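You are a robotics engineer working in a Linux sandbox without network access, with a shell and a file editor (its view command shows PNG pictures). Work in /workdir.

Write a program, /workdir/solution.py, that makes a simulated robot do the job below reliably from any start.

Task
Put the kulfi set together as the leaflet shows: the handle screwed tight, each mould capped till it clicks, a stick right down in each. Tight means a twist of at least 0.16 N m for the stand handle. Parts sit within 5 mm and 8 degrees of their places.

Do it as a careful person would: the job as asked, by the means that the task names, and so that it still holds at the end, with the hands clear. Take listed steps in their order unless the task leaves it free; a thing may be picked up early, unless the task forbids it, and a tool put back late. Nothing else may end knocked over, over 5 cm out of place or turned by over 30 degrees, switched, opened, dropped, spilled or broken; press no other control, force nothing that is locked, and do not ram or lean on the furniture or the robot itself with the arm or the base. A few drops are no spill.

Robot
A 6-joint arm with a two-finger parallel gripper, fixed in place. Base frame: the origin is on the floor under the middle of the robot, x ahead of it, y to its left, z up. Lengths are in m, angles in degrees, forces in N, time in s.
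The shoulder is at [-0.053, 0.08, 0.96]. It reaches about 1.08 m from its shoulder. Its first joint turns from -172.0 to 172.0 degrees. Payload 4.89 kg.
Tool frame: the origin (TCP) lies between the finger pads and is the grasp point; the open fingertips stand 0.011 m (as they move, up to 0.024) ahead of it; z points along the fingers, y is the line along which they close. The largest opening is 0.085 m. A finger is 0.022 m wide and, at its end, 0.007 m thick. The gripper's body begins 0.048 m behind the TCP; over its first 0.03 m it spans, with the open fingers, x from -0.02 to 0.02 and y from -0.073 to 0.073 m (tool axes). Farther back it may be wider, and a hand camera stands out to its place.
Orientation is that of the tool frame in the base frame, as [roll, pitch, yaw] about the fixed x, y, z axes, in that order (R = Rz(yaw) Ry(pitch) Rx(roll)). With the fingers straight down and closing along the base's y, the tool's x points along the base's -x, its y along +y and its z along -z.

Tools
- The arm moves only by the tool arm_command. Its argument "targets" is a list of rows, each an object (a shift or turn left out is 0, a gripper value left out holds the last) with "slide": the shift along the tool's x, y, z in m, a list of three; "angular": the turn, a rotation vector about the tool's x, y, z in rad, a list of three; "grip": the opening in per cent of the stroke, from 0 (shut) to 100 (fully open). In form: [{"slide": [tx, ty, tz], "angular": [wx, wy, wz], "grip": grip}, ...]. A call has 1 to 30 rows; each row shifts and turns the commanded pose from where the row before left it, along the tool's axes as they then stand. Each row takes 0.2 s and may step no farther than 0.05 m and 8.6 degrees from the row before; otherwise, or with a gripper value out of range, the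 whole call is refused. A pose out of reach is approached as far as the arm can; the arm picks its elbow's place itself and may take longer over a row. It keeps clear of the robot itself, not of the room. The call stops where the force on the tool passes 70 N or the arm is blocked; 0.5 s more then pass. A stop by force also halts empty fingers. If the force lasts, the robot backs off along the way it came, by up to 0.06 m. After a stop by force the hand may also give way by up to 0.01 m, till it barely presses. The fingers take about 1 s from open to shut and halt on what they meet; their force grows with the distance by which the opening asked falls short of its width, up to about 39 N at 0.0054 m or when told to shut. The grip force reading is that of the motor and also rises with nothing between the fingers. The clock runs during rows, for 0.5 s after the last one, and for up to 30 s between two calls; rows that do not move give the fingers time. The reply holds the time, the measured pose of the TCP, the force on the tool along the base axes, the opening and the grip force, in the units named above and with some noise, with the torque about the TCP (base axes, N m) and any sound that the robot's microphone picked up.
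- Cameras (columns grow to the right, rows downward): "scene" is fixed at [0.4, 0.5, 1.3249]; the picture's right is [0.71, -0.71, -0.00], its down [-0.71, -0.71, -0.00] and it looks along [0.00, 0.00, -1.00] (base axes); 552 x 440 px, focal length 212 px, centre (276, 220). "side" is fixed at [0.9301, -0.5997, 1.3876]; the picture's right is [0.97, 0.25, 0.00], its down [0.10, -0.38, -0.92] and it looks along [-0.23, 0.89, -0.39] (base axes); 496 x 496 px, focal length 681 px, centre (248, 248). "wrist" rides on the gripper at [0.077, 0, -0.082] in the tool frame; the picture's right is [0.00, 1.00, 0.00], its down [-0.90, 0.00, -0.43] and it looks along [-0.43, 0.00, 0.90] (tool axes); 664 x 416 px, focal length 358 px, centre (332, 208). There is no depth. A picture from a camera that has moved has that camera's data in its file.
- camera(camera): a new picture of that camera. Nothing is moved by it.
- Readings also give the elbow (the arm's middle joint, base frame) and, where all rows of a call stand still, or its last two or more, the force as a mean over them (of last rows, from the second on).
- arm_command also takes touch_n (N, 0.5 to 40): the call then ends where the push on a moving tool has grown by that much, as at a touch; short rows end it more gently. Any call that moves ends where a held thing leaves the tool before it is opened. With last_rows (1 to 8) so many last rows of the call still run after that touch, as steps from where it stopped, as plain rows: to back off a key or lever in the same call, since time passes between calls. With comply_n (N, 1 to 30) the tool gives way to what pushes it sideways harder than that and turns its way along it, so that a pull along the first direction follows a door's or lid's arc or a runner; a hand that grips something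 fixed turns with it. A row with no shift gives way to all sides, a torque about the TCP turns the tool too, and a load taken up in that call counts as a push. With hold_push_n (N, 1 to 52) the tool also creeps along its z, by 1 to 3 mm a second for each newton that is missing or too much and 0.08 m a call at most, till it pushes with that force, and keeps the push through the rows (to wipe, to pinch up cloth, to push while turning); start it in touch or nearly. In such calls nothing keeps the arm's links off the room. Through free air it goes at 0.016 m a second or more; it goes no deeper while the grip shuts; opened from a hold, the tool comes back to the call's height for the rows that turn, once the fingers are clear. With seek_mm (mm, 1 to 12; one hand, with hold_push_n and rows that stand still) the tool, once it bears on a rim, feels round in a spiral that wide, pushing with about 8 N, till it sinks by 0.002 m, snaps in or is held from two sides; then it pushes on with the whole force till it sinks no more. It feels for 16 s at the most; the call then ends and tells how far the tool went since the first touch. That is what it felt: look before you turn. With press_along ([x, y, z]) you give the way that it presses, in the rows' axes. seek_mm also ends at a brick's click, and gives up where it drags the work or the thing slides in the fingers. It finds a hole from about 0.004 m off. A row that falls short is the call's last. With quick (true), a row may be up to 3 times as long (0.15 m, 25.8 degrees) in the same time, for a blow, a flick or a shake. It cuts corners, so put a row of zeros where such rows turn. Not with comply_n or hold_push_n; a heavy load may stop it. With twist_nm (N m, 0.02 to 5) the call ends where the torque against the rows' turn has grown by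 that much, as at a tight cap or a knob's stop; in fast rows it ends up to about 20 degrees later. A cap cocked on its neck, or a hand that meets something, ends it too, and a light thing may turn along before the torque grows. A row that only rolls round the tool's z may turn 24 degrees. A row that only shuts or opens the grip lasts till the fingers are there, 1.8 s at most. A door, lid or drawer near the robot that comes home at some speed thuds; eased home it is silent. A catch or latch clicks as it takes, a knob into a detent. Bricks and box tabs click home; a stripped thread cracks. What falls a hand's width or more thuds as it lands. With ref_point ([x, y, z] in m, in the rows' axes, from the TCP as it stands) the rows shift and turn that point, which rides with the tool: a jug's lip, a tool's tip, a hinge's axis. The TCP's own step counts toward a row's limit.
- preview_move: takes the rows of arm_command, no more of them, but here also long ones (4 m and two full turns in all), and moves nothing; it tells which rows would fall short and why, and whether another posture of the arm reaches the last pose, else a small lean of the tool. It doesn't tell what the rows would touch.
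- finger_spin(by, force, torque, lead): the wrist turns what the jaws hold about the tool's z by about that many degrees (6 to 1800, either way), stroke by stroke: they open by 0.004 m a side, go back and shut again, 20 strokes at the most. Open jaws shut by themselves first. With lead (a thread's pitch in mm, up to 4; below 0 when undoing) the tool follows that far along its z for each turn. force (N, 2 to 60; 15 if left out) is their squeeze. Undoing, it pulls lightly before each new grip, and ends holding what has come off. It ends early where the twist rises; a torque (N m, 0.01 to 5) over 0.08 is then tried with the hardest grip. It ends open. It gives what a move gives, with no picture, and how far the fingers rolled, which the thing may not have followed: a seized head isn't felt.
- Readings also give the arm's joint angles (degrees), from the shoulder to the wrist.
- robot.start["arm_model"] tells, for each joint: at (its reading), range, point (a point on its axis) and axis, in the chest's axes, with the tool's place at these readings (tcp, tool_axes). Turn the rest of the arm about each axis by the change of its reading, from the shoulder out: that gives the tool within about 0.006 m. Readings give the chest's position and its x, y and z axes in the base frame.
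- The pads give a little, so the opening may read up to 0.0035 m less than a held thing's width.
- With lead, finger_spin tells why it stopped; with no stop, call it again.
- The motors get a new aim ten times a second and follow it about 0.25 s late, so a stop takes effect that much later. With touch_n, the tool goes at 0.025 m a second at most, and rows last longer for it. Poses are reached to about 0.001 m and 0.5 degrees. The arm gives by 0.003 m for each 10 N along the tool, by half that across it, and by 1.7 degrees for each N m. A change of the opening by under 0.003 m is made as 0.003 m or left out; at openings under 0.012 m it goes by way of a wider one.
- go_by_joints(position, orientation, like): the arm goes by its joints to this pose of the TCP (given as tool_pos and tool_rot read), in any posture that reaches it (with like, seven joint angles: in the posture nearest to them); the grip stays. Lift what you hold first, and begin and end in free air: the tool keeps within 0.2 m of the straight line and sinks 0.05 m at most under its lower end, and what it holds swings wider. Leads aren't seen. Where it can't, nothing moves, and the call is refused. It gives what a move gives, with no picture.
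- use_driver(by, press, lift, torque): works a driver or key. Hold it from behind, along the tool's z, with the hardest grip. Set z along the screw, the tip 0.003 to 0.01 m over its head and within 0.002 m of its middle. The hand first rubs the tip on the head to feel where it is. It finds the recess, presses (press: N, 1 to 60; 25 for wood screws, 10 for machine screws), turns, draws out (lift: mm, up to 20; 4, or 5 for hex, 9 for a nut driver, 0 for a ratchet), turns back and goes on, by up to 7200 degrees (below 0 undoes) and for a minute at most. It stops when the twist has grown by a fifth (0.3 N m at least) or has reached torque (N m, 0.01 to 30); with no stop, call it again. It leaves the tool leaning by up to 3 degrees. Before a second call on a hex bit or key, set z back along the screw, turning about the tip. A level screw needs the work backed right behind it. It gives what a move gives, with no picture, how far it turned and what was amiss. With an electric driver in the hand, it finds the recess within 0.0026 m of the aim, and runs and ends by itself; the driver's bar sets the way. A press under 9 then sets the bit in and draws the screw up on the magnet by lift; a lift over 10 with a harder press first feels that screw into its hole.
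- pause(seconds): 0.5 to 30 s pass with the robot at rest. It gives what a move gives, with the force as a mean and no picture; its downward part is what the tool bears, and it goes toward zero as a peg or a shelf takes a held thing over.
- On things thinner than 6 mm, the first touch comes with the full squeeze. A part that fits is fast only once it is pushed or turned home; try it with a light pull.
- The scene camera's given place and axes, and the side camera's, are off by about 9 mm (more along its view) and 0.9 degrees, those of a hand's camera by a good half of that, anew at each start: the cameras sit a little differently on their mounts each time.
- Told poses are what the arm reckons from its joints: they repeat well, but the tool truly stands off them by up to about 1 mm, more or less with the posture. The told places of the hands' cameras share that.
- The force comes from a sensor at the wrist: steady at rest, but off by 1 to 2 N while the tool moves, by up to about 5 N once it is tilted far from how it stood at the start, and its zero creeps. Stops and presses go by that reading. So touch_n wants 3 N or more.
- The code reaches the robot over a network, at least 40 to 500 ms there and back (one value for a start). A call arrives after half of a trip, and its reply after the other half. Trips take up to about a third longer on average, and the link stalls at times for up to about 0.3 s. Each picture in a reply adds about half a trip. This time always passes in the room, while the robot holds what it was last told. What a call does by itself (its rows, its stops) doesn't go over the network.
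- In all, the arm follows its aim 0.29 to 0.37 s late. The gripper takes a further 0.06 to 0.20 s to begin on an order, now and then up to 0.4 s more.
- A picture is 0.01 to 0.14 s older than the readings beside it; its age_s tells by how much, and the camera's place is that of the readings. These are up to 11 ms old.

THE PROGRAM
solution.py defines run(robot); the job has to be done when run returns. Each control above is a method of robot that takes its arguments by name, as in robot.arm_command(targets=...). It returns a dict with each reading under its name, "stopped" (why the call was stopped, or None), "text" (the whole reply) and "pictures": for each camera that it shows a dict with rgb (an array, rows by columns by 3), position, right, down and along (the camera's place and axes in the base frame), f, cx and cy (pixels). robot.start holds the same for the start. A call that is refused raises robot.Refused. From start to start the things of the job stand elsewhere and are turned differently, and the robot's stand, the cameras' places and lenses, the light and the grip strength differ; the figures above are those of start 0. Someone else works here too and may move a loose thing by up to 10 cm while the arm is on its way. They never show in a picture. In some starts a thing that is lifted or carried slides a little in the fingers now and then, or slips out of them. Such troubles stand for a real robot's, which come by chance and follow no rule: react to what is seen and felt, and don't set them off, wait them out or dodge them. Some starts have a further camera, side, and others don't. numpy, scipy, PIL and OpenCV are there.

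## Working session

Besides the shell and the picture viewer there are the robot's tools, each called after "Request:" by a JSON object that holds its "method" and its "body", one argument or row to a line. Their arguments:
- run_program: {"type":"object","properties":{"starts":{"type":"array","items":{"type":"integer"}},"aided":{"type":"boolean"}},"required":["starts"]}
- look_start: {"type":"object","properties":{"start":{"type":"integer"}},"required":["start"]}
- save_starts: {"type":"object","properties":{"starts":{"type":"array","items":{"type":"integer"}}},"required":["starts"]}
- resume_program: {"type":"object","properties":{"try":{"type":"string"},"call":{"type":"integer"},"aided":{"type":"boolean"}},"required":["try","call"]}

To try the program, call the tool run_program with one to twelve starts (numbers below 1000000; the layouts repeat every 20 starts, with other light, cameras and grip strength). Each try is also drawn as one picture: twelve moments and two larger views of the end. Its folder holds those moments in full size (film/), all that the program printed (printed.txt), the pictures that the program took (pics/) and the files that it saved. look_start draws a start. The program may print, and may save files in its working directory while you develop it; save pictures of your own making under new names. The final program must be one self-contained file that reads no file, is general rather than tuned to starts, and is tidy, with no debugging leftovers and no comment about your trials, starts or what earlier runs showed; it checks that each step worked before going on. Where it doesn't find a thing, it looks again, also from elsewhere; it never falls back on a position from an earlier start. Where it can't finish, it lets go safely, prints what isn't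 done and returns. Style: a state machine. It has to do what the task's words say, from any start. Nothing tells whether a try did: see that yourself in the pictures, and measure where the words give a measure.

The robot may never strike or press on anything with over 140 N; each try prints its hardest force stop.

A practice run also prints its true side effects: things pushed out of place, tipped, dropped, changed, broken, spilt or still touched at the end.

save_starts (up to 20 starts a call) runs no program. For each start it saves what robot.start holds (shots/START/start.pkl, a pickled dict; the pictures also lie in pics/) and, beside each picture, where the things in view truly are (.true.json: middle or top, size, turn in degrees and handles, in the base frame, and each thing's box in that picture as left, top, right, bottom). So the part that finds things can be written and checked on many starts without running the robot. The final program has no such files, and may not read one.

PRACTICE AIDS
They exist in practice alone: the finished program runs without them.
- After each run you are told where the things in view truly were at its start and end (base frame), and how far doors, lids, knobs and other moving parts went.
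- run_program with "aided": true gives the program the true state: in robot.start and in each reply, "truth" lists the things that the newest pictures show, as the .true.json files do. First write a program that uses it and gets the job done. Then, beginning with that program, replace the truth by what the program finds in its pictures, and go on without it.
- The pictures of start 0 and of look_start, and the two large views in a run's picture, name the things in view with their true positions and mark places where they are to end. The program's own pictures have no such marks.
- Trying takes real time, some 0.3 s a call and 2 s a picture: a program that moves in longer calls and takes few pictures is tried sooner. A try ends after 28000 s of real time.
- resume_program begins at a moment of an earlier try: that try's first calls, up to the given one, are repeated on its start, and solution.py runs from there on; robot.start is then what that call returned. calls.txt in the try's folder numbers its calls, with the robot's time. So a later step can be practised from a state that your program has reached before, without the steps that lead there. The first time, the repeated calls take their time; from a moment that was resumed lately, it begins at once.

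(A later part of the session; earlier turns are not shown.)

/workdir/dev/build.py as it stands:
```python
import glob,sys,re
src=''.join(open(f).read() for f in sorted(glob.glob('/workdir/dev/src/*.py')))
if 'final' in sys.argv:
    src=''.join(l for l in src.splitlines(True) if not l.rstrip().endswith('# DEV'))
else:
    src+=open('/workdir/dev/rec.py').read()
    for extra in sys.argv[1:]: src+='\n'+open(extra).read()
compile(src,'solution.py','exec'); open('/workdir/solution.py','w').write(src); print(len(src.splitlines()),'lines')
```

```bash
cd /workdir/dev; cat src/g_plan* src/h_world*
```

```text
# ---------------------------------------------------------------- planning

SPIN_ANGLES = np.arange(0, 360, 6.0)
SPINS = pose(turn(UP, SPIN_ANGLES), np.zeros(3))
SLACK = 0.009       # how much wider than a part the fingers open
BACK_OFF = 0.045    # the straight run to and from a grasp


@dataclass(eq=False)
class Grip:
    """The tool's pose in a part's frame, with the fingers closing across the part's axis."""
    tool: np.ndarray
    width: float
    cost: float


@dataclass
class Way:
    """How to take a part somewhere: the tool's pose in its frame, and its pose at the end."""
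    cost: float
    grip: Grip
    tool: np.ndarray
    end: np.ndarray
    slot: int


def holds_on(kind, pitch):
    """Places to hold a part: height on its axis, the fingertips' reach beyond, width (mm), cost."""
    sin, cos = abs(np.sin(np.radians(pitch))), abs(np.cos(np.radians(pitch)))
    steep, crosswise, upon = abs(pitch) <= 35, 45 <= abs(pitch) <= 135, 65 <= abs(pitch) <= 115

    def across(height, depth):
        """With the pads' corner so deep beyond the axis, and their contact centred at the height."""
        contact = min(depth / (sin * cos + 1e-9), 22 / sin)
        return height + np.sign(abs(pitch) - 90) * (11 / sin - contact / 2), (depth - 11 * cos) / sin

    if kind is STAND and steep:
        yield 14 + 11 * sin, 0, 28, 0
    if kind is PLATE and steep:
        yield 5.5 + 11 * sin, 0, 32, 4 * sin ** 2
    if kind is CAP and abs(pitch) <= 25:
        yield 12.2 + 11 * sin, 0, 16, 15 * sin ** 2
    if kind is CAP and abs(pitch) >= 40:
        yield 5.5, 5, 49, 3
    if kind is MOULD and steep:
        yield 75, 15, 42, 0
    if kind is MOULD and crosswise:
        yield from ((*across(71, 16), 42, 0.5), (*across(72, 10), 42, 2))
    if kind is MOULD and upon:
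        yield from ((*across(40, 10), 36.5, 3), (*across(10, 9), 30, 3))
    if kind is HANDLE and steep:
        yield 87, 9, 27.6, 0
    if kind is HANDLE and crosswise:
        for depth, cost in ((10, 0), (7, 1.2), (4.5, 4)):
            yield from ((*across(87, depth + 1), 27.6, cost), (*across(38, depth), 9.6, cost),
                        (*across(52, depth), 9.6, cost), (*across(7, min(depth, 9)), 21.6, cost + 1))
    if kind is STICK and steep:
        yield 113, 9, 7, 0
    if kind is STICK and upon:
        yield from ((*across(height, 1.4), 7, 0) for height in (106, 62, 19))


@functools.lru_cache(None)
def grips_of(kind):
    grips = []
    for pitch in range(-180, 180, 5):
        rotation = turn([0, 1, 0], np.array(180.0 - pitch))
        for height, beyond, width, cost in holds_on(kind, pitch):
            tool = pose(rotation, MM * height * UP - (fingertip(MM * width) - MM * beyond) * rotation[:, 2])
            if not kind.contains(carry(tool, hand_points(round(width + 1)))).any():
                grips.append(Grip(tool, MM * width, cost))
    return grips


@functools.lru_cache(None)
def hooks():
    """Poses of the shut fingertips just over the handle's shaft, between its two shoulders."""
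    found = []
    for pitch, roll in itertools.product(range(50, 131, 10), (0, 75, 90, 105, 180, 255, 270, 285)):
        rotation = turn([0, 1, 0], np.array(180.0 - pitch)) @ turn(UP, np.array(float(roll)))
        points = hand_points(0) @ rotation.T
        lowest = points[points[:, 0] > points[:, 0].max() - 0.002]
        tool = pose(rotation, [-0.0055 - lowest[:, 0].max(), 0, 0.045] - lowest.mean(0) * [0, 1, 1])
        if not HANDLE.contains(carry(tool, hand_points(0)), 0).any():
            found.append(Grip(tool, 0.0, 0.5 * (roll % 90 > 0)))
    return found


def along_fingers(tool, distance):
    return shifted(tool, distance * tool[..., :3, 2])


def aligned(kind, place, goal):
    """The goal, spun about its axis so that a part gets there with the least turning."""
    spin = bearing(goal[:3, :3].T @ place[:3, 0])
    return goal @ pose(turn(UP, np.array(spin - wrap(spin, kind.period or 1e-6))), np.zeros(3))


class Planner:
    """Chooses grips and paths that the arm can reach and that keep clear of everything."""

    def __init__(self, kinematics, terrain):
        self.kinematics, self.terrain = kinematics, terrain

    def reach(self, tools):
        """Spare reach in m; below zero also where the wrist would touch something."""
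        spare, links = self.kinematics.solve(tools)
        return np.where(self.terrain.passes(links), spare, -1)

    def site_costs(self, kind, place, grips, most_lift=0.135):
        """The cost of each grip at each spin about the axis, for a part at a place."""
        tools = place @ SPINS @ np.stack([grip.tool for grip in grips])[:, None]
        lift = min(kind.length + 0.035, most_lift) if place[2, 2] > 0.8 else 0.025
        spare = np.minimum(self.reach(tools), self.reach(shifted(tools, lift * UP)))
        tilt, slope, roll = angle(tools[..., :3, 2], -UP), abs(tools[..., 2, 1]), abs(self.kinematics.roll(tools))
        costs = ((tilt / 50) ** 2 + 5 * slope ** 2 + 0.3 * (roll / 180) ** 2 + ramp(roll, 160, 173)
                 + 1.5 * ramp(spare, 0.03, 0))
        costs[(spare < 0.003) | (tilt > 88) | (slope > 0.6)] = np.inf
        for k, grip in enumerate(grips):
            open_gap, usable = grip.width + SLACK, np.isfinite(costs[k])
            sunk = along_fingers(tools[k, usable], fingertip(grip.width) - fingertip(open_gap))
            room = self.terrain.room(sunk, body_of(open_gap))
            costs[k, usable] += np.where(room > 0, 6 / np.maximum(room, 1), np.inf)
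        return costs

    def transfers(self, kind, start, ends):
        """The ways from a pose to any of the ends, each of which is a pose, a cost and a slot."""
        grips = grips_of(kind)
        first = self.site_costs(kind, start, grips)
        usable = np.flatnonzero(np.isfinite(first.min(1)))
        if not len(usable):
            return
        classes = len(SPINS) * kind.period // 360 if kind.period else 1
        for end, extra, slot in ends:
            costs = self.site_costs(kind, end, [grips[k] for k in usable])
            for (k, cost), same in itertools.product(zip(usable, costs), range(classes)):
                a, b, spins = first[k, same::classes], cost[same::classes], SPINS[same::classes]
                total = grips[k].cost + a.min() + b.min() + extra
                if np.isfinite(total):
                    tool = spins[a.argmin()] @ grips[k].tool
                    yield Way(total, grips[k], tool, end @ spins[b.argmin()] @ inverse(spins[a.argmin()]), slot)

    def has_room(self, kind, place):
        """Whether a part at a pose keeps well clear of everything."""
        skin = kind.skin(0.004)
        return self.terrain.room(shifted(place, 0.003 * UP)[None], (skin, np.ones(len(skin))))[0] >= 8

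    def drags(self, start, ends):
        """The ways to draw a lying handle lengthwise to any of the ends, each a pose and a cost."""
        first = self.site_costs(HANDLE, start, hooks())
        first[:, (start @ SPINS)[:, 2, 0] > -0.85] = np.inf      # the hook has to come from above
        core = HANDLE.skin(0.003) * [0.6, 0.6, 1]
        for end, extra in ends:
            slide = self.terrain.room(straight(start, end), (core, np.ones(len(core))))
            if slide.min() < 1 or not self.terrain.bears(carry(end, core)):
                continue
            costs = first + self.site_costs(HANDLE, end, hooks()) + [[hook.cost] for hook in hooks()] + extra
            for k, spin in zip(*np.unravel_index(np.argsort(costs, None)[:12], costs.shape)):
                tool = SPINS[spin] @ hooks()[k].tool
                if np.isfinite(costs[k, spin]) and self.free(straight(start @ tool, end @ tool), body_of(0), 1):
                    yield Way(costs[k, spin], hooks()[k], tool, end, None)
                    break

    def way_out(self, tool, gap):
        """The shift that takes the open hand clear of a grasp, along its fingers or up; or None."""
        for shift in (-BACK_OFF * tool[:3, 2], BACK_OFF * UP):
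            if self.free(straight(shifted(tool, shift), tool), body_of(gap), 1):
                return shift
        return None

    def set_down_pose(self, part, goal, width):
        """The tool's pose that brings a held part to a goal with little turning, or None."""
        goal = aligned(part.kind, part.pose, goal)
        near = shifted(goal, 0.003 * UP)        # the last of the way is made by touch
        costs = self.site_costs(part.kind, near, [Grip(inverse(part.in_hand), width, 0)])[0]
        costs += np.where(SPIN_ANGLES % (part.kind.period or 1), np.inf, abs(wrap(SPIN_ANGLES)) / 3)
        return goal @ SPINS[costs.argmin()] @ inverse(part.in_hand) if np.isfinite(costs.min()) else None

    def onward_costs(self, kind, stages, goals):
        """For a part at each stage, the cost of getting it to a goal, by other stages if need be."""
        grips = grips_of(kind)
        sites = np.stack([self.site_costs(kind, place, grips).min(1) for place in [*stages, *goals]])
        hops = (sites[:len(stages), None] + sites + [grip.cost for grip in grips]).min(2) + 4
        costs = np.r_[np.full(len(stages), np.inf), np.zeros(len(goals))]
        for _ in range(2):
            costs[:len(stages)] = (hops + costs).min(1)
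        return costs[:len(stages)]

    def raised(self, tool, level):
        """The pose lifted to a level, and drawn in as far as the arm's reach demands."""
        inward = -np.arange(0, 0.2, 0.005)[:, None] * self.kinematics.outward(tool[:3, 3])
        tools = shifted(tool, inward + (level - tool[2, 3]) * UP)
        return tools[np.argmax(self.reach(tools) > 0.004)]

    def free(self, path, body, room):
        return self.reach(path).min() > -0.001 and self.terrain.room(path, body).min() >= room

    def route(self, start, end, body, end_body):
        """A path up, round and down, no higher than need be; None if there is none.

        The fingers take their new opening before the last leg.
        """
        start_room = min(self.terrain.room(start[None], body)[0], 4)
        end_room = np.clip(self.terrain.room(end[None], end_body)[0], 1, 4)
        if body is end_body and norm((end - start)[:3, 3]) < 0.1 and norm(turn_between(start, end)) < 0.3:
            if self.free(straight(start, end), body, min(start_room, end_room)):
                return [straight(start, end)]
        for level in max(start[2, 3], end[2, 3]) + np.arange(0, 0.28, 0.015):
            up, down = straight(start, self.raised(start, level)), straight(self.raised(end, level), end)
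            if self.free(up, body, start_room) and self.free(down, end_body, end_room):
                for bulge in (0, 0.05, -0.04):
                    over = self.kinematics.between(up[-1], down[0], bulge)
                    if self.free(over, body, 15):
                        return [up, over, down]
        return None

    def vantage(self, target, distance, roll, body):
        """A pose from which the wrist camera shows the target, clear of the fingers."""
        for farther, tilt in itertools.product(np.arange(0, 0.25, 0.02), (0, 10, 20, 30, 40)):
            z = self.kinematics.outward(target) * np.sin(np.radians(tilt)) - UP * np.cos(np.radians(tilt))
            tool = self.kinematics.tool_pose(target, z, np.array(float(roll)))
            tool = shifted(tool, -tool[:3, :3] @ (CAMERA + (distance + farther) * SIGHT))
            if self.reach(tool) > 0.015 and self.terrain.room(shifted(tool, -0.01 * UP)[None], body)[0] >= 15:
                return tool
        return None


# ---------------------------------------------------------------- what is where

@dataclass
class Seat:
    """How a part goes down into its place; lengths in m."""
    depth: float            # from where it first can touch down to its seat
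    hover: float            # the gap over that first touch at which the camera shows it well
    slack: float            # how far short of its seat it may stop and still be in
    support: Kind = None    # the part that it goes on or into
    height: float = 0.0     # of its foot over the support's foot
    count: int = 1


SEATS = {
    PLATE: Seat(0.031, 0.045, 0.005, STAND, 0.042),
    HANDLE: Seat(0.008, 0.020, 0.004, PLATE, 0.023),
    MOULD: Seat(0.039, 0.020, 0.010, PLATE, -0.035, 6),
    CAP: Seat(0.008, 0.060, 0.0045, MOULD, 0.067, 6),
    STICK: Seat(0.0855, 0.040, 0.005, CAP, -0.0635, 6),
}
CLOTH = Seat(0.004, 0.026, 0.006)       # a free spot on the table
ORIGIN = Seat(0.035, 0.020, 0.012)      # where a part was taken from, be it a rack or a hole
COUNTS = {STAND: 1, **{kind: seat.count for kind, seat in SEATS.items()}}
PERCHES = (0.020, 0.042)    # heights at which a fallen part may lie on other things
THREAD = 0.005      # how far the handle sinks as it is screwed on
SHIFTS_IN_HAND = [      # ever wider spreads for the fit of a held part, in tool axes
    (0.6, 0.3, 0.8, 0.2, 0.4, 0.3), (1.5, 0.4, 2.5, 0.5, 2, 1.5), (3, 0.4, 5, 1, 8, 4), (4, 1, 6, 2, 10, 9)]


@dataclass(eq=False)
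class Part:
    kind: Kind
    pose: np.ndarray
    slot: int = None            # which of its kind's places in the set it has taken
    fast: bool = False          # screwed tight, or clicked
    in_hand: np.ndarray = None  # its pose in the tool's frame, while it is held

    @property
    def middle(self):
        return carry(self.pose, self.kind.middle)

    def shown(self, view):
        """The share of it that lies within a picture and clear of the fingers."""
        return view.sees(carry(self.pose, self.kind.skin(0.012))).mean()

    def overlaps(self, other):
        if self.kind is other.kind and norm(self.middle - other.middle) < max(0.015, 0.6 * self.kind.width):
            return True
        return any(b.kind.contains(carry(inverse(b.pose) @ a.pose, a.kind.skin(0.004)), 0.002).mean() > 0.12
                   for a, b in ((self, other), (other, self)))


class World:
    """The parts and the table as the wrist camera has shown them."""

    def __init__(self, height):
        self.height = height
        self.mount = self.white = self.table = None
        self.parts = []
        self.hunches = []       # places where a missing part may be, for a closer look
        self.block = np.zeros((0, 3))

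    def of(self, kind):
        return [part for part in self.parts if part.kind is kind]

    def loose(self, kind):
        return [part for part in self.of(kind) if part.slot is None]

    def seated(self, kind, slot=0):
        return next((part for part in self.of(kind) if part.slot == slot), None)

    def missing(self):
        return [kind for kind, count in COUNTS.items() if len(self.of(kind)) < count]

    @property
    def anchor(self):
        """The part by which the whole set is followed."""
        return self.seated(PLATE) or self.seated(STAND)

    def support(self, kind, slot):
        under = SEATS[kind].support
        return self.seated(under, slot if COUNTS[under] > 1 else 0)

    def goal(self, kind, slot):
        support = self.support(kind, slot).pose
        aside = MM * HOLES[slot] * (kind is MOULD)
        return pose(frame(UP, support[:3, 0]), carry(support, aside) + SEATS[kind].height * UP)

    def open_slots(self, kind):
        return [slot for slot in range(COUNTS[kind])
                if kind in SEATS and self.support(kind, slot) and not self.seated(kind, slot)]

    def terrain(self, *without):
        standing = [part for part in self.parts if part.in_hand is None and part not in without]
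        return Terrain(self.table, standing, self.block)

    def develop(self, view):
        view.mount(self.mount)
        view.develop(self.white)

    def fit(self, part, views, spread, axes=None, pivot=None):
        """The part's pose by these pictures and its score, which is None if they hardly show it."""
        views = sorted((view for view in views if part.shown(view) > 0.15),
                       key=lambda view: norm(view.eye - part.middle) / part.shown(view))[:6]
        blockers = [other for other in self.parts if other is not part
                    and norm((other.middle - part.middle)[:2]) < 0.12 + other.kind.width / 2]
        if axes is None:
            axes = turn(UP, bearing(part.pose[:3, 2]))
        fit = EdgeFit(part.kind, views, spread, axes, blockers, pivot)
        place, score = fit.run(part.pose)
        return place, (score if fit.count >= 25 else None)

    def put(self, part, place):
        """Notes a part's new pose; the rest of the set goes along with its anchor."""
        if part is self.anchor:
            motion = place @ inverse(part.pose)
            for other in self.parts:
                if other.slot is not None and other is not part:
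                    other.pose = motion @ other.pose
        part.pose = place

    def refit(self, part, views):
        """Whether the part is about where it was thought to be; None if the pictures can't tell."""
        rest = rest_of(part.kind, part.pose)
        spread, axes = np.array(rest.spread, float), None
        if part.slot is not None:
            spread = np.minimum(spread, (2, 2, 1.5, 0.2, 0.2, 20))
        if len(views) == 1:     # one picture can't tell how far off a thing is
            sight = part.middle - views[0].eye
            if part.slot is not None and angle(sight, -UP) > 55:
                spread, axes = np.minimum(spread, (0.2, 2, 2, 1, 1, 2)), turn(UP, bearing(sight))
            else:
                spread = np.minimum(spread, (2, 2, 0.3, 1, 1, 2))
        place, score = self.fit(part, views, spread, axes)
        LOG("refit", part.kind.name, part.slot, len(views), score, (place - part.pose)[:3, 3] / MM, np.degrees(turn_between(part.pose, place)))  # DEV
        if score is None or 0.6 * rest.least < score < rest.least:
            return None
        if score >= rest.least:
            self.put(part, place)
        return bool(score >= rest.least)

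    def refit_held(self, part, view):
        """Finds how the part sits in the fingers; a wider shift needs a clearly better fit."""
        part.pose = view.tool @ part.in_hand
        pads = carry(inverse(part.in_hand), (fingertip(view.gap) - 0.008) * UP)
        fits = [self.fit(part, [view], spread, view.tool[:3, :3], pads) for spread in SHIFTS_IN_HAND]
        scores = np.array([score or 0 for _, score in fits])
        if scores.max() < 0.25:
            LOG("held", part.kind.name, scores)  # DEV
            raise Setback(f"the {part.kind.name} is not seen where the fingers should hold it")
        part.pose = fits[np.argmax(scores - 0.045 * np.arange(len(fits)))][0]
        LOG("held", part.kind.name, scores, (inverse(view.tool) @ part.pose - part.in_hand)[:3, 3] / MM, np.degrees(turn_between(view.tool @ part.in_hand, part.pose)))  # DEV
        part.in_hand = inverse(view.tool) @ part.pose

    def search(self, kind, views, chart, perched):
        """Adds missing parts that the pictures show: in the set, on the table, or perched on things."""
        for slot in self.open_slots(kind):
            part = Part(kind, self.goal(kind, slot), slot)
            if len(self.of(kind)) < COUNTS[kind] and self.refit(part, views):
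                self.parts.append(part)
        wanted = COUNTS[kind] - len(self.of(kind))
        finder = Finder(views, chart, self.height + np.array(PERCHES if perched else (0, MAT)))
        rests = [rest for rest in RESTS if rest.kind is kind and (rest.lying or kind is CAP or not perched)]
        found, unsure = [], []
        for rest in rests if wanted else ():
            guesses = finder.candidates(rest, COUNTS[kind] + 5)
            for (place, direction), surface in itertools.product(guesses, finder.surfaces):
                part = Part(kind, resting(kind, rest.tilt, place + surface * UP, direction))
                if not any(part.overlaps(other) for other in self.parts):
                    part.pose, score = self.fit(part, views, np.multiply(rest.spread, 1 + perched))
                    margin = (score or 0) - rest.least - 0.06 * perched
                    sure = margin >= 0 and sum(part.shown(view) > 0.6 for view in views) >= 2
                    (found if sure else unsure).append((margin, part))
        chosen = self.apart(found)
        LOG("search", kind.name + "^" * perched, wanted, [(round(margin, 2), round(angle(p.pose[:3, 2], UP)), p.middle) for margin, p in chosen])  # DEV
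        for _, part in chosen[:wanted]:
            part.slot = 0 if kind is STAND else None
            self.parts.append(part)
        if len(chosen) < wanted:
            self.hunches += [part.middle for _, part in self.apart(unsure)[:1 if perched else wanted + 2]]

    def apart(self, fits):
        """The fits, best first, that take the room neither of a better one nor of a known part."""
        kept = []
        for margin, part in sorted(fits, key=lambda fit: -fit[0]):
            if not any(part.overlaps(other) for other in self.parts + [other for _, other in kept]):
                kept.append((margin, part))
        return kept

    def follow_set(self, views, chart):
        """Finds the set again after it was moved; tells whether it did."""
        anchor = self.anchor
        rest = rest_of(anchor.kind, anchor.pose)
        before = anchor.pose
        for place, _ in Finder(views, chart, [before[2, 3]]).candidates(rest, 3):
            self.put(anchor, pose(before[:3, :3], place + before[2, 3] * UP))
            if self.refit(anchor, views):
                return True
            self.put(anchor, before)
        return False

    def update(self, views, chart, doubtful=None):
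        """Refits what is known, forgets what is gone, and looks for what is missing."""
        if self.anchor and self.refit(self.anchor, views) is False and not self.follow_set(views, chart):
            self.parts = [part for part in self.parts if part.slot is None]
        for part in list(self.parts):
            in_view = part.slot is None and sum(part.shown(view) for view in views) > 1.7
            if (in_view or part is doubtful) and self.refit(part, views) is False:
                self.parts.remove(part)
        self.hunches = []
        for perched in (False, True):
            for kind in self.missing():
                self.search(kind, views, chart, perched)
        sticks = [part.middle for part in self.loose(STICK) if part.pose[2, 2] > 0.9]
        if len(sticks) == COUNTS[STICK]:
            self.block = stick_block(np.array(sticks), self.height)

    def explain_table(self):
        """The known parts account for the hidden cloth round them."""
        for part in self.parts:
            self.table.clear_round(part, 0.02 if part.kind is STAND else 0.055)


def stick_block(sticks, table):
    """Points over the top of the block that the sticks stand in."""
    centre, size, direction = cv2.minAreaRect(np.float32(sticks[:, :2] / MM))
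    x, y = np.meshgrid(*(np.arange(-side / 2 - 14, side / 2 + 14, 0.7) for side in size))
    top = np.column_stack([x.ravel(), y.ravel(), np.full(x.size, 38)])
    return MM * (top @ turn(UP, np.array(direction)).T + [*centre, 0]) + table * UP
```

```bash
cd /workdir/dev; cat src/i_hand*
```

```text
# ---------------------------------------------------------------- skills

TOUCH = 5.0         # N that count as a touch
PRESS = 52.0        # N, the hardest push that a push fit is given
PROBES = [MM * radius * heading(direction)      # offsets at which a part is offered to its place
          for radius, step in ((0, 360), (1.4, 60), (2.7, 30)) for direction in np.arange(0.0, 360, step)]


class Hand:
    """Looks, picks up and sets down, and checks each of these."""

    def __init__(self, robot):
        self.robot, self.arm, self.kinematics = robot, Arm(robot), Kinematics(robot.start)
        self.world = World(self.kinematics.base[2] - 0.2)
        self.held = self.origin = None

    def planner(self, *without):
        return Planner(self.kinematics, self.world.terrain(*without))

    def snap(self):
        view = View(self.robot.camera(camera="wrist")["pictures"]["wrist"], self.arm.pose, self.arm.gap)
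        if self.world.mount is not None:
            self.world.develop(view)
        return view

    def check_hold(self):
        if self.held and not self.arm.gripping:
            lost, self.held = self.held, None
            self.world.parts.remove(lost)
            raise Setback(f"the {lost.kind.name} slipped out of the fingers")

    def follow(self, path, step=0.04, **options):
        """Goes along a path on which nothing should be met."""
        arrived = self.arm.follow(path, step, **options)
        self.check_hold()
        if not arrived:
            raise Setback(f"the arm was stopped: {self.arm.stopped}")

    def route(self, tool, gap):
        if self.world.table is None:
            return [self.kinematics.between(self.arm.aim, tool)]
        body = body_of(self.arm.gap, self.held)
        return self.planner().route(self.arm.aim, tool, body, body if gap is None else body_of(gap))

    def go_home(self):
        """Rises clear of everything and takes a pose from which any other can be reached."""
        here, level = self.arm.aim, self.world.height + 0.33
        if self.world.table and here[2, 3] < level:
            self.arm.follow(straight(here, self.planner().raised(here, level)), 0.02)
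            self.check_hold()
        place = (self.kinematics.base + 0.55 * self.kinematics.outward(here[:3, 3])) * [1, 1, 0]
        self.arm.by_joints(self.kinematics.tool_pose(place + level * UP, -UP, np.array(0.0)))
        self.check_hold()

    def go(self, tool, gap=None):
        """Takes the hand to a pose through free air, to arrive with the given opening."""
        legs = self.route(tool, gap)
        if legs is None:
            LOG("home")  # DEV
            self.go_home()
            legs = self.route(tool, gap)
        if legs is None:
            raise Setback("no free path was found")
        for leg in legs:
            if leg is legs[-1] and gap is not None and abs(gap - self.arm.gap) > 0.002:
                self.arm.set_gap(gap)
            if not np.allclose(leg[0], leg[-1], atol=1e-4):
                self.follow(leg, 0.04 if len(legs) == 1 or leg is not legs[-1] else 0.03)
        self.arm.settle()

    def feel(self, tools, force=TOUCH):
        """Goes through some poses until the hand touches something; tells whether it did."""
        arrived = self.arm.follow(np.stack([self.arm.aim, *tools]), 0.005, touch_n=force)
        self.check_hold()
        return not arrived

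    def way_out(self, part, tool, gap):
        shift = self.planner(part).way_out(tool, gap)
        return -BACK_OFF * tool[:3, 2] if shift is None else shift

    def withdraw(self, part):
        """Takes the open fingers away from a part."""
        self.arm.move(shifted(self.arm.aim, self.way_out(part, self.arm.aim, self.arm.gap)), 0.02)
        self.arm.settle()

    def views_of(self, target, distance=0.25, rolls=(-70, 0, 70)):
        """Pictures of a place from several sides."""
        views = []
        for roll in sorted(rolls, reverse=bool(self.kinematics.roll(self.arm.aim) > 0)):
            tool = self.planner().vantage(target, distance, roll, body_of(self.arm.gap))
            if tool is not None:
                self.go(tool)
                views.append(self.snap())
        return views

    def look_round(self, target, doubtful=None):
        """Brings what is known about the surroundings of a place up to date."""
        self.world.update(self.views_of(target, 0.3), Chart.around(target[None], 0.22), doubtful)

    def seek_anew(self, part):
        """Looks for a part that may have rolled or tipped since the fingers left it."""
        self.world.parts.remove(part)
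        self.look_round(part.middle)

    def confirm(self, part, views, leeway=0.006):
        """Refits a part, and makes sure that it has not gone or moved far."""
        expected = part.middle
        if self.world.refit(part, views) is False or norm(part.middle - expected) > leeway:
            raise Setback(f"the {part.kind.name} is not where it was", part)

    def survey(self, rounds):
        """Pictures of the whole table in rows of several postures, wider and other each round."""
        world, kinematics = self.world, self.kinematics

        def row(bearings, radius, height, tilt, roll):
            views = []
            here = bearing(self.arm.aim[:3, 3] - kinematics.base)
            for direction in sorted(bearings, reverse=bool(here > np.mean(bearings))):
                out = heading(direction)
                place = (kinematics.base + radius * out) * [1, 1, 0] + (world.height + height) * UP
                z = out * np.sin(np.radians(tilt)) - UP * np.cos(np.radians(tilt))
                self.go(kinematics.tool_pose(place, z, np.array(roll + 25.0 * (rounds % 2))), 0)
                views.append(self.snap())
            return views

        views = row(workplace(self.robot.start, kinematics, world.height) + np.arange(-54, 55, 18),
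                    0.58, 0.36, 0, -12)
        busy = np.array([cv2.Laplacian(view.grey[60:250, 200:460], cv2.CV_32F).std() for view in views])
        bearings = np.array([bearing(view.tool[:3, 3] - kinematics.base) for view in views])
        LOG("busy", bearings, busy)  # DEV
        bearings = bearings[busy > (0.5 - 0.1 * rounds) * busy.max()]
        low, high = bearings.min(), bearings.max()
        views += row(np.linspace(low + 5, high - 5, 5), 0.7, 0.34, 5, 85 if rounds % 2 else -85)
        views += row(np.linspace(low, high, 6), 0.76, 0.33, 25, 135 if rounds % 2 == 0 else -160)
        if world.mount is None:
            world.mount, world.height = calibrate(views, world.height)
            world.white = white_of(views)
            LOG("calibrated", world.height, world.mount[:3, 3] / MM)  # DEV
            for view in views:
                world.develop(view)
        chart = Chart.around(np.array([view.on_level(view.centre, world.height) for view in views]), 0.28)
        world.update(views, chart)
        world.table = Table(views, chart, world.height, kinematics.base)
        world.explain_table()
        for place in world.hunches:
            if world.missing() and world.terrain().bears(place[None]):
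                self.look_round(place)
        world.explain_table()

    def reach_for(self, part, tool, gap):
        """Brings the fingers round a part, the tool's pose being given in the part's frame."""
        out = self.way_out(part, part.pose @ tool, gap)
        self.go(shifted(part.pose @ tool, out), gap)
        self.confirm(part, [self.snap()])
        grasp = part.pose @ tool
        self.feel([shifted(grasp, 0.8 * out), grasp], 4)
        LOG("reached", part.kind.name, (self.arm.pose - grasp)[:3, 3] / MM)  # DEV
        try:
            if (self.arm.pose - grasp)[2, 3] > (0.003 if part.pose[2, 2] > 0.5 else 0.006):
                raise Setback(f"the fingers met something on the way to the {part.kind.name}", part)
            self.confirm(part, [self.snap()], 0.004)
        except Setback:
            self.withdraw(part)
            raise

    def grasp(self, part, tool, width):
        self.reach_for(part, tool, width + SLACK)
        if part.kind is STICK and rest_of(STICK, part.pose).lying:      # the tips must be right down
            self.feel([shifted(self.arm.aim, -0.006 * UP)], 3)
        self.arm.set_gap(0)
        if not (self.arm.gripping and -0.005 < self.arm.gap - width < 0.003):
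            self.arm.set_gap(max(width, self.arm.gap) + SLACK)
            self.withdraw(part)
            raise Setback(f"the fingers did not close on the {part.kind.name} as they should", part)

    def pick(self, part, way):
        self.grasp(part, way.tool, way.grip.width)
        self.held, self.origin = part, part.pose
        part.in_hand = inverse(self.arm.pose) @ part.pose
        part.in_hand = centred(part.in_hand, fingertip(self.arm.gap))
        lifts = shifted(self.arm.aim, np.arange(0.02, 0.14, 0.005)[:, None] * UP)
        clear = self.world.terrain().room(lifts, body_of(self.arm.gap, part)) >= 4
        self.follow(np.stack([self.arm.aim, lifts[np.argmax(clear)]]), 0.015)

    def drag(self, handle, way):
        """Draws the lying handle along by one of its shoulders."""
        self.reach_for(handle, way.tool, 0)
        shift, before = (way.end - handle.pose)[:3, 3], self.arm.pose
        play = 0.014 * unit(shift)
        self.feel([shifted(self.arm.aim, shift + play)], 2.5 * TOUCH)
        handle.pose = shifted(handle.pose, (self.arm.pose - before)[:3, 3] * [1, 1, 0] - play)
        self.arm.move(shifted(self.arm.aim, -play / 2), 0.005)
        self.withdraw(handle)

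    def let_go(self):
        part, self.held = self.held, None
        self.arm.set_gap(self.arm.gap + SLACK + MM)
        part.pose, part.in_hand = self.arm.pose @ part.in_hand, None
        self.withdraw(part)

    def offer(self, end, seat, support=None):
        """Brings the held part down to an end pose, which moves along with its support.

        Before each try the camera shows how both lie; later tries are made a little aside.
        """
        part = self.held
        for offset in PROBES if support else PROBES[:3]:
            tool = end @ inverse(part.in_hand)
            self.go(self.planner().raised(tool, tool[2, 3] + seat.depth + seat.hover))
            view = self.snap()
            self.world.refit_held(part, view)
            if support:
                before = support.pose
                self.confirm(support, [view])
                end = support.pose @ inverse(before) @ end
            LOG("offer", offset / MM)  # DEV
            if self.lower(shifted(end, offset), seat):
                return
        raise Setback(f"the {part.kind.name} did not go down into its place")

    def lower(self, goal, seat):
        """Lowers the held part by touch and tells whether it got down; if not, lifts it again."""
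        part = self.held
        tool = self.planner().set_down_pose(part, goal, self.arm.gap)
        if tool is None:
            raise Setback(f"the {part.kind.name} can't be set down as it is held")
        above = shifted(tool, (seat.depth + 0.006) * UP)
        self.go(above)
        for force in (TOUCH, 2.5 * TOUCH):
            touched = self.feel([shifted(tool, -0.008 * UP)], force)
            LOG("lowered", part.kind.name, force, touched, (self.arm.pose - tool)[:3, 3] / MM)  # DEV
            if touched and self.arm.pose[2, 3] - tool[2, 3] < seat.slack:
                return True
        self.follow(np.stack([self.arm.aim, above]), 0.01)
        if not touched:
            raise Setback(f"nothing bore the {part.kind.name} where it should rest")
        return False

    def press(self, done):
        """Pushes down harder and harder until it is done; tells whether it got done."""
        start, idle = self.arm.aim, self.arm.force[2]
        for depth in np.arange(0.006, 0.055, 0.005):
            if done() or self.arm.force[2] - idle > PRESS - 6:
                break
            self.arm.move(shifted(start, -depth * UP), 0.005)
        self.arm.move(shifted(start, -0.001 * UP), 0.01)
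        return done()

    def put_back(self):
        """Returns the held part to where it was taken from, or sets it down as near as can be."""
        self.arm.move(shifted(self.arm.aim, 0.01 * UP), 0.01)
        try:
            self.offer(self.origin, ORIGIN)
        except Setback:
            if self.held:
                self.arm.move(shifted(self.arm.aim, -0.3 * UP), 0.005, touch_n=TOUCH)
        if self.held:
            self.let_go()


def centred(in_hand, tip):
    """A part's pose in the tool's frame, once the pads have brought its axis between them."""
    axis = in_hand[:3, 2]
    rotation = frame(axis * [1, 0, 1], in_hand[:3, 0])
    height = dot((tip - 0.008) * UP - in_hand[:3, 3], axis)
    return pose(rotation, (carry(in_hand, height * UP) - height * rotation[:, 2]) * [1, 0, 1])


def workplace(start, kinematics, height):
    """The bearing at which the scene camera shows the green caps, or else the tool's own."""
    view = View(start["pictures"]["scene"], None, None)
    green = tint((view.rgb / white_of([view])).astype(np.float32), "green") > 0.5
    pixels = np.argwhere(cv2.morphologyEx(np.uint8(green), cv2.MORPH_OPEN, np.ones((2, 2))))[:, ::-1]
    places = view.on_level(pixels, height)
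    places = places[(abs(kinematics.radius(places) - 0.75) < 0.35) & (places[:, 0] > -0.2)]
    return np.median(bearing((places if len(places) > 30 else np.array(start["tool_pos"])) - kinematics.base))
```

```bash
cd /workdir/dev; cat src/j_job*; cat rec.py; cat x3.py
```

```text
# ---------------------------------------------------------------- the job

State = enum.Enum("State", "SURVEY DRAW_IN PLATE HANDLE TIGHTEN MOULD CAP CLICK STICK CHECK RECOVER END")
EASY_REACH = 0.86       # how far from the base the stand may be for the hand to work on it upright
TWIST = 0.25            # N m for the handle
LEAD = 1.25             # mm, the pitch of its thread
STAGES = {              # tilts at which a part is set down for a new grip; a leaning cap falls upright
    PLATE: (0,), HANDLE: (0, 88), MOULD: (0, 84), CAP: (0, 44, 146), STICK: (90,)}
PATIENCE = 8            # setbacks in a row after which the job is given up


class Job:
    """The state machine. Each state does one step and names the next state."""

    def __init__(self, robot):
        self.hand = Hand(robot)
        self.world, self.arm, self.kinematics = self.hand.world, self.hand.arm, self.hand.kinematics
        self.surveys = self.setbacks = self.furthest = 0
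        self.tried = collections.Counter()      # grips and widths used since the last step that worked
        self.doubtful = None                    # the part that the last setback was about
        self.checked = False
        self.steps = {
            State.SURVEY: self.survey, State.DRAW_IN: self.draw_in, State.TIGHTEN: self.tighten,
            State.CLICK: self.click, State.CHECK: self.check, State.RECOVER: self.recover,
            **{State[kind.name.upper()]: functools.partial(self.mount, kind) for kind in SEATS}}

    def run(self):
        state = State.SURVEY
        while state is not State.END and self.setbacks < PATIENCE:
            state = self.hand.robot.checkpoint(self, state); LOG("STATE", state.name)  # DEV
            try:
                self.steps[state]()
                state = self.next_state()
            except (Setback, self.hand.robot.Refused) as trouble:
                print(f"{state.name.lower()}: {trouble}")
                LOG("SETBACK", trouble)  # DEV
                self.setbacks += 1
                self.doubtful = getattr(trouble, "doubtful", None)
                state = State.RECOVER
            progress = sum(1 + part.fast for part in self.world.parts if part.slot is not None)
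            if progress > self.furthest:
                self.furthest, self.setbacks = progress, 0
                self.tried.clear()
        self.finish()

    def undone(self):
        """The steps that are still to be done, in the leaflet's order."""
        world = self.world
        for kind in SEATS:
            seated = [part for part in world.of(kind) if part.slot is not None]
            if kind is CAP and not all(part.fast for part in seated):
                yield State.CLICK
            if len(seated) < COUNTS[kind]:
                yield State[kind.name.upper()]
            if kind is HANDLE and not any(part.fast for part in seated):
                yield State.TIGHTEN

    def next_state(self):
        if not self.world.anchor:
            return State.SURVEY
        state = next(self.undone(), State.END if self.checked else State.CHECK)
        kind = next((kind for kind in SEATS if kind.name == state.name.lower()), None)
        if kind and not self.world.loose(kind):
            return State.SURVEY
        if kind and self.kinematics.radius(self.world.anchor.middle) > EASY_REACH + 0.01:
            return State.DRAW_IN
        return state

    def survey(self):
        self.setbacks += 2 * (self.surveys > 0)
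        self.surveys += 1
        self.hand.survey(self.surveys - 1)
        self.study_stand()

    def study_stand(self):
        """The hexagon on the stand's post only shows from close by."""
        stand = self.world.anchor
        if stand and stand.kind is STAND:
            self.hand.confirm(stand, self.hand.views_of(stand.middle + 0.02 * UP, 0.17, (-80, 0, 80)))

    def recover(self):
        """Empties the hand and looks at the place of the trouble; a doubtful loose part is sought anew."""
        world, hand, doubtful = self.world, self.hand, self.doubtful
        place = doubtful.middle if doubtful else self.arm.pose[:3, 3] * [1, 1, 0] + world.height * UP
        if hand.held:
            hand.put_back()
        if doubtful in world.parts and doubtful.slot is None:
            world.parts.remove(doubtful)
        if world.table:
            hand.look_round(place, doubtful)
            if world.anchor and norm(world.anchor.middle - place) < 0.2:
                self.study_stand()

    def draw_in(self):
        """Slides the stand nearer, by the topmost part that is fixed to it."""
        world, hand = self.world, self.hand
        top = world.seated(HANDLE) or world.anchor
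        shift = (EASY_REACH - self.kinematics.radius(top.middle)) * self.kinematics.outward(top.middle)
        ways = hand.planner(top).transfers(top.kind, top.pose, [(shifted(top.pose, shift), 0, 0)])
        way = min(ways, key=lambda way: way.cost, default=None)
        if way is None:
            raise Setback("the stand is out of reach", top)
        hand.grasp(top, way.tool, way.grip.width)
        before = self.arm.pose
        self.arm.move(shifted(self.arm.aim, shift), 0.006)
        self.arm.set_gap(way.grip.width + SLACK)
        world.put(world.anchor, shifted(world.anchor.pose, (self.arm.pose - before)[:3, 3] * [1, 1, 0]))
        hand.withdraw(top)
        hand.confirm(world.anchor, hand.views_of(world.anchor.middle, 0.18, (-80, 0, 80)), 0.01)

    def doubt(self, way):
        """A way's cost, raised if its like has been tried in vain."""
        return way.cost + self.tried[way.grip] + self.tried[way.grip.width]

    def detours(self, planner, part, goals):
        """Ways to first bring a part somewhere else, where it can be gripped better."""
        kind = part.kind
        spots = planner.terrain.free_spots(lambda at: abs(self.kinematics.radius(at) - 0.71) < 0.14)
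        stages = [resting(kind, tilt, spot, direction) for spot in spots for tilt in STAGES[kind]
                  for direction in range(0, 360, 45 if tilt else 360)]
        stages = [stage for stage in stages if planner.has_room(kind, stage)]
        drawn = [shifted(part.pose, sign * length * unit(part.pose[:3, 2] * [1, 1, 0]))
                 for length in (0.02, 0.04, 0.06, 0.08) for sign in (1, -1)
                 if kind is HANDLE and rest_of(kind, part.pose).lying]
        if not stages:
            return
        onward = planner.onward_costs(kind, stages + drawn, goals)
        yield from planner.transfers(kind, part.pose, [
            (stage, cost + 3 * planner.terrain.exposure(stage) - 1, None) for stage, cost in zip(stages, onward)])
        if drawn:
            yield from planner.drags(part.pose, list(zip(drawn, np.minimum(onward[len(stages):], 30))))

    def choose(self, part):
        """The best way to take a part into the set, or to a free spot for a better grip; or None."""
        world, kind, planner = self.world, part.kind, self.hand.planner(part)
        goals = [(world.goal(kind, slot), slot) for slot in world.open_slots(kind)]
        far_first = 40 * (part.pose[2, 2] > 0.9)
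        farthest = max(self.kinematics.radius(goal[:3, 3]) for goal, _ in goals)
        ends = [(goal, min(2, far_first * (farthest - self.kinematics.radius(goal[:3, 3]))), slot)
                for goal, slot in goals]
        ways = list(planner.transfers(kind, part.pose, ends))
        if min(map(self.doubt, ways), default=np.inf) > 7:
            ways += self.detours(planner, part, [goal for goal, _ in goals])
        for way in sorted(ways, key=self.doubt):
            if all(planner.way_out(place @ way.tool, way.grip.width + SLACK) is not None
                   for place in (part.pose, way.end)):
                return way
        return None

    def mount(self, kind):
        """Takes one part of a kind into the set; those that lie go first, then the nearest."""
        world, hand = self.world, self.hand
        self.checked = False
        parts = sorted(world.loose(kind), key=lambda part: (
            part.pose[2, 2] > 0.9, norm(part.middle - world.anchor.middle)))
        for part in parts:
            if part.pose[2, 2] < 0.995:
                hand.confirm(part, hand.views_of(part.middle, 0.22, (-60, 60)), 0.015)
            way = self.choose(part)
            if way:
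                break
        else:
            world.table.clear_round(parts[0], 0.035)    # next time, touch has to tell if there is room
            raise Setback(f"no grip on the {kind.name} was found", parts[0])
        LOG("way", kind.name, part.middle, "cost", way.cost, "slot", way.slot, "width", way.grip.width, "pitch", angle(way.tool[:3, 2], -UP), "tilts", [angle((p @ way.tool)[:3, 2], -UP) for p in (part.pose, way.end)])  # DEV
        self.tried.update([way.grip, way.grip.width])
        if not way.grip.width:
            hand.drag(part, way)
            hand.seek_anew(part)
            return
        hand.pick(part, way)
        if way.slot is None:
            hand.offer(way.end, CLOTH)
            hand.let_go()
            hand.seek_anew(part)
            return
        self.arm.heard = ""
        hand.offer(way.end, SEATS[kind], world.support(kind, way.slot))
        if kind is CAP:
            part.fast = hand.press(self.clicked)
        hand.let_go()
        part.pose, part.slot = aligned(kind, part.pose, world.goal(kind, way.slot)), way.slot
        if not world.refit(part, [hand.snap()]):
            hand.confirm(part, hand.views_of(part.middle))

    def clicked(self):
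        return any(sound in self.arm.heard for sound in ("snap", "click"))

    def from_above(self, part, height, gap, tilts=(0, 10, 20)):
        """The tool's pose, in a part's frame, with the fingertips on its axis at a height."""
        grips = []
        for tilt in tilts:
            rotation = turn([0, 1, 0], np.array(180.0 - tilt))
            grips.append(Grip(pose(rotation, height * UP - fingertip(gap) * rotation[:, 2]), gap, 0))
        costs = self.hand.planner(part).site_costs(part.kind, part.pose, grips, 0.05)
        if not np.isfinite(costs.min()):
            raise Setback(f"the {part.kind.name} can't be reached from above", part)
        k, spin = np.unravel_index(costs.argmin(), costs.shape)
        return SPINS[spin] @ grips[k].tool

    def tighten(self):
        """Screws the handle down until the twist rises, and sees that it has sunk."""
        world, hand, handle = self.world, self.hand, self.world.seated(HANDLE)
        hand.reach_for(handle, self.from_above(handle, 0.079, HANDLE.width, (0,)), HANDLE.width + SLACK)
        for _ in range(4):
            self.arm.spin(720, force=15, torque=TWIST, lead=LEAD)
            if self.arm.stopped:
                break
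        tight = "torque" in (self.arm.stopped or "")
        hand.withdraw(handle)
        views = hand.views_of(handle.middle, 0.2, (-70, 70))
        hand.confirm(world.anchor, views)
        handle.pose = shifted(world.goal(HANDLE, 0), -THREAD / 2 * UP)
        hand.confirm(handle, views)
        sunk = (world.goal(HANDLE, 0) - handle.pose)[2, 3]
        LOG("sunk", sunk, tight)  # DEV
        if not tight or sunk < THREAD / 2:
            raise Setback("the handle did not screw down tight", handle)
        handle.fast = True

    def push_home(self, part, done):
        """Presses on the top of a part with the shut fingertips."""
        self.hand.reach_for(part, self.from_above(part, part.kind.length + 0.008, 0), 0)
        self.arm.heard = ""
        pressed = self.hand.feel([shifted(self.arm.aim, -0.02 * UP)]) and self.hand.press(done)
        self.hand.withdraw(part)
        return pressed

    def click(self):
        cap = next(part for part in self.world.of(CAP) if part.slot is not None and not part.fast)
        if not self.push_home(cap, self.clicked):
            print("a cap was pressed with full force, but no click was heard")
        cap.fast = True

    def check(self):
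        """Looks the finished set over."""
        world = self.world
        views = self.hand.views_of(world.anchor.middle + 0.06 * UP, 0.28)
        for part in [world.anchor] + world.of(CAP) + world.of(STICK):
            self.hand.confirm(part, views)
        self.checked = True

    def finish(self):
        """Lets go, takes the hand clear and tells what is not done."""
        try:
            if self.hand.held:
                self.hand.put_back()
            self.hand.go_home()
        except (Setback, self.hand.robot.Refused) as trouble:
            print(f"while taking the hand clear: {trouble}")
        undone = [state.name.lower() for state in self.undone()]
        print("Not done: " + ", ".join(undone) if undone else "The kulfi set is put together.")


def run(robot):
    robot = Recorder(robot); globals()["LOG"] = robot.log; np.set_printoptions(suppress=True, precision=3, linewidth=250, legacy="1.25")  # DEV
    Job(robot).run()


# ======== DEV ONLY: recording proxy
import pickle as _pickle, time as _time, traceback as _tb
class Recorder:
    def __init__(s, robot):
        s._r=robot; s.start=robot.start; s.Refused=robot.Refused; s._n=0; s._last=robot.start; s.tag=''
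        s._log=open('log.txt','w',buffering=1); s._pk=open('calls.pkl','wb')
        _pickle.dump(('start',{},{k:v for k,v in robot.start.items() if k!='pictures'},''),s._pk)
    def log(s,*a): print('   #',*a,file=s._log)
    def __getattr__(s,name):
        f=getattr(s._r,name)
        def call(**kw):
            r=f(**kw); s._n+=1
            d={k:v for k,v in r.items() if k not in('text','pictures')}
            if name=='camera':
                p=dict(list(r['pictures'].values())[0]); p['rgb']=cv2.imencode('.webp',p['rgb'],[cv2.IMWRITE_WEBP_QUALITY,101])[1]; d['picture']=p
                print(s._n,'camera',s.tag,file=s._log)
            elif 'tool_pos' in r:
                s._last=r
                o={k:v for k,v in kw.items() if k!='targets'}
                print(s._n,name[:11],len(kw.get('targets',[])),o or '',r['tool_pos'],'j6',r['joint angles'][6],'F',r['wrist_force'],'Mz',r['moment'][2],'g',r['finger_gap'],r['grasp_force'],'t',r['time'],(r['stopped'] or '')[:110],r.get('heard',''),file=s._log)
            _pickle.dump((name,kw,d,s.tag),s._pk); s._pk.flush()
            return r
        return call

    def checkpoint(s, job, state):
        import os, zlib
        W=job.world; K={k.name:k for k in COUNTS}
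        if s._n==0 and s.start['time']>1 and os.path.exists('/workdir/dev/resume.txt'):
            d=_pickle.loads(zlib.decompress(open(eval(open('/workdir/dev/resume.txt').read())[int(os.getcwd().split('start')[-1].split('_')[0])],'rb').read()))
            W.parts=[Part(K[n],*rest) for n,*rest in d['parts']]; W.mount,W.white,W.height,W.block=d['misc']
            W.table=Table.__new__(Table); W.table.__dict__=d['table']; c=Chart.__new__(Chart); c.__dict__=d['table']['chart']; W.table.chart=c
            job.arm.aim,job.arm.grip=d['arm']; job.surveys=1
            job.hand.held=next((p for p in W.parts if p.in_hand is not None),None); job.hand.origin=d['origin']
            job.doubtful=W.parts[d['doubtful']] if d['doubtful'] is not None else None
            s.start=_pickle.load(open(f"/workdir/shots/{int(os.getcwd().split('start')[-1].split('_')[0])%20}/start.pkl",'rb'))
            return State[d['state']]
        if W.table is not None:
            d=dict(parts=[(p.kind.name,p.pose,p.slot,p.fast,p.in_hand) for p in W.parts],misc=(W.mount,W.white,W.height,W.block),table=W.table.__dict__|{'chart':W.table.chart.__dict__},
                   arm=(job.arm.aim,job.arm.grip),state=state.name,origin=job.hand.origin,doubtful=W.parts.index(job.doubtful) if job.doubtful in W.parts else None)
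            open(f'state{s._n}.z','wb').write(zlib.compress(_pickle.dumps(d),1))
        return state
# dev experiment: let parts fall as they are lifted, to see the recovery
import os as _os
_cfg=eval(open('/workdir/dev/drops.txt').read()); _k=int(_os.getcwd().split('start')[-1].split('_')[0]); _rng=np.random.default_rng(_k+_cfg.get('seed',0))
_left=collections.Counter(_cfg['drops']); _offer=Hand.offer; _done=[0]
def offer(self,end,seat,support=None):
    part=self.held
    if support and _left[part.kind.name]>0 and sum(p.slot is not None for p in self.world.of(part.kind))>=_cfg['drops'][part.kind.name]-_left[part.kind.name] and _rng.random()<_cfg.get('p',1):
        _left[part.kind.name]-=1
        tool=end@inverse(part.in_hand); legs=self.route(self.planner().raised(tool,tool[2,3]+seat.depth+seat.hover),None)
        f=_rng.uniform(*_cfg.get('f',(0.2,1.2))); self.follow(legs[0][:max(2,int(f*len(legs[0])))])
        if f>1 and len(legs)>1: self.follow(legs[1][:max(2,int((f-1)*2*len(legs[1])))])
        LOG('DROP',part.kind.name,round(f,2),round((self.arm.pose@part.in_hand-self.origin)[2,3],3))
        self.arm.set_gap(self.arm.gap+0.008); self.robot.pause(seconds=1); self.arm.set_gap(0); self.check_hold()
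    return _offer(self,end,seat,support)
Hand.offer=offer
_next=Job.next_state
def next_state(self):
    s=_next(self)
    return State.END if s.name==_cfg.get('stop') else s
Job.next_state=next_state
PATIENCE=_cfg.get('patience',PATIENCE)
```

```bash
cd /workdir/dev; echo "dict(drops=dict(mould=5),stop='CAP',patience=5,f=(0.2,1.2),seed=1)" > drops.txt; rm -f resume.txt.bak; mv resume.txt resume.txt.bak; python build.py x3.py; df -h /workdir | tail -1; free -m; cat b3.sh; cat b2.py
```

```text
2052 lines
/dev/vda        252G  6.2G   75G   8% /
               total        used        free      shared  buff/cache   available
Mem:            3984         321        3726          13         121        3663
Swap:              0           0           0
python /workdir/dev/brief.py $1 | sed -E 's/!![0-9]+:[^<]*//g; s/<SETBACK the [a-z]* slipped out of the fingers>/SLIP/' | cut -c1-${2:-200}
"only the unusual lines of brief"
import subprocess,sys,re
for l in subprocess.run([sys.executable,'/workdir/dev/brief.py',sys.argv[1]],capture_output=True,text=True).stdout.splitlines():
    odd=re.search(r'==|SETBACK|RECOVER|SURVEY|!!|\?|mm|dg| R-?\d|untouched|sN|HANDLE|CHECK|CLICK| L\S+ L|L[2-9]|L\d\d|@| [a-z]{2}[0-3]?\d[ /]|H[0-3]\d',l+' ')
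    if odd: print(l[:int(sys.argv[2]) if len(sys.argv)>2 else 260])
```

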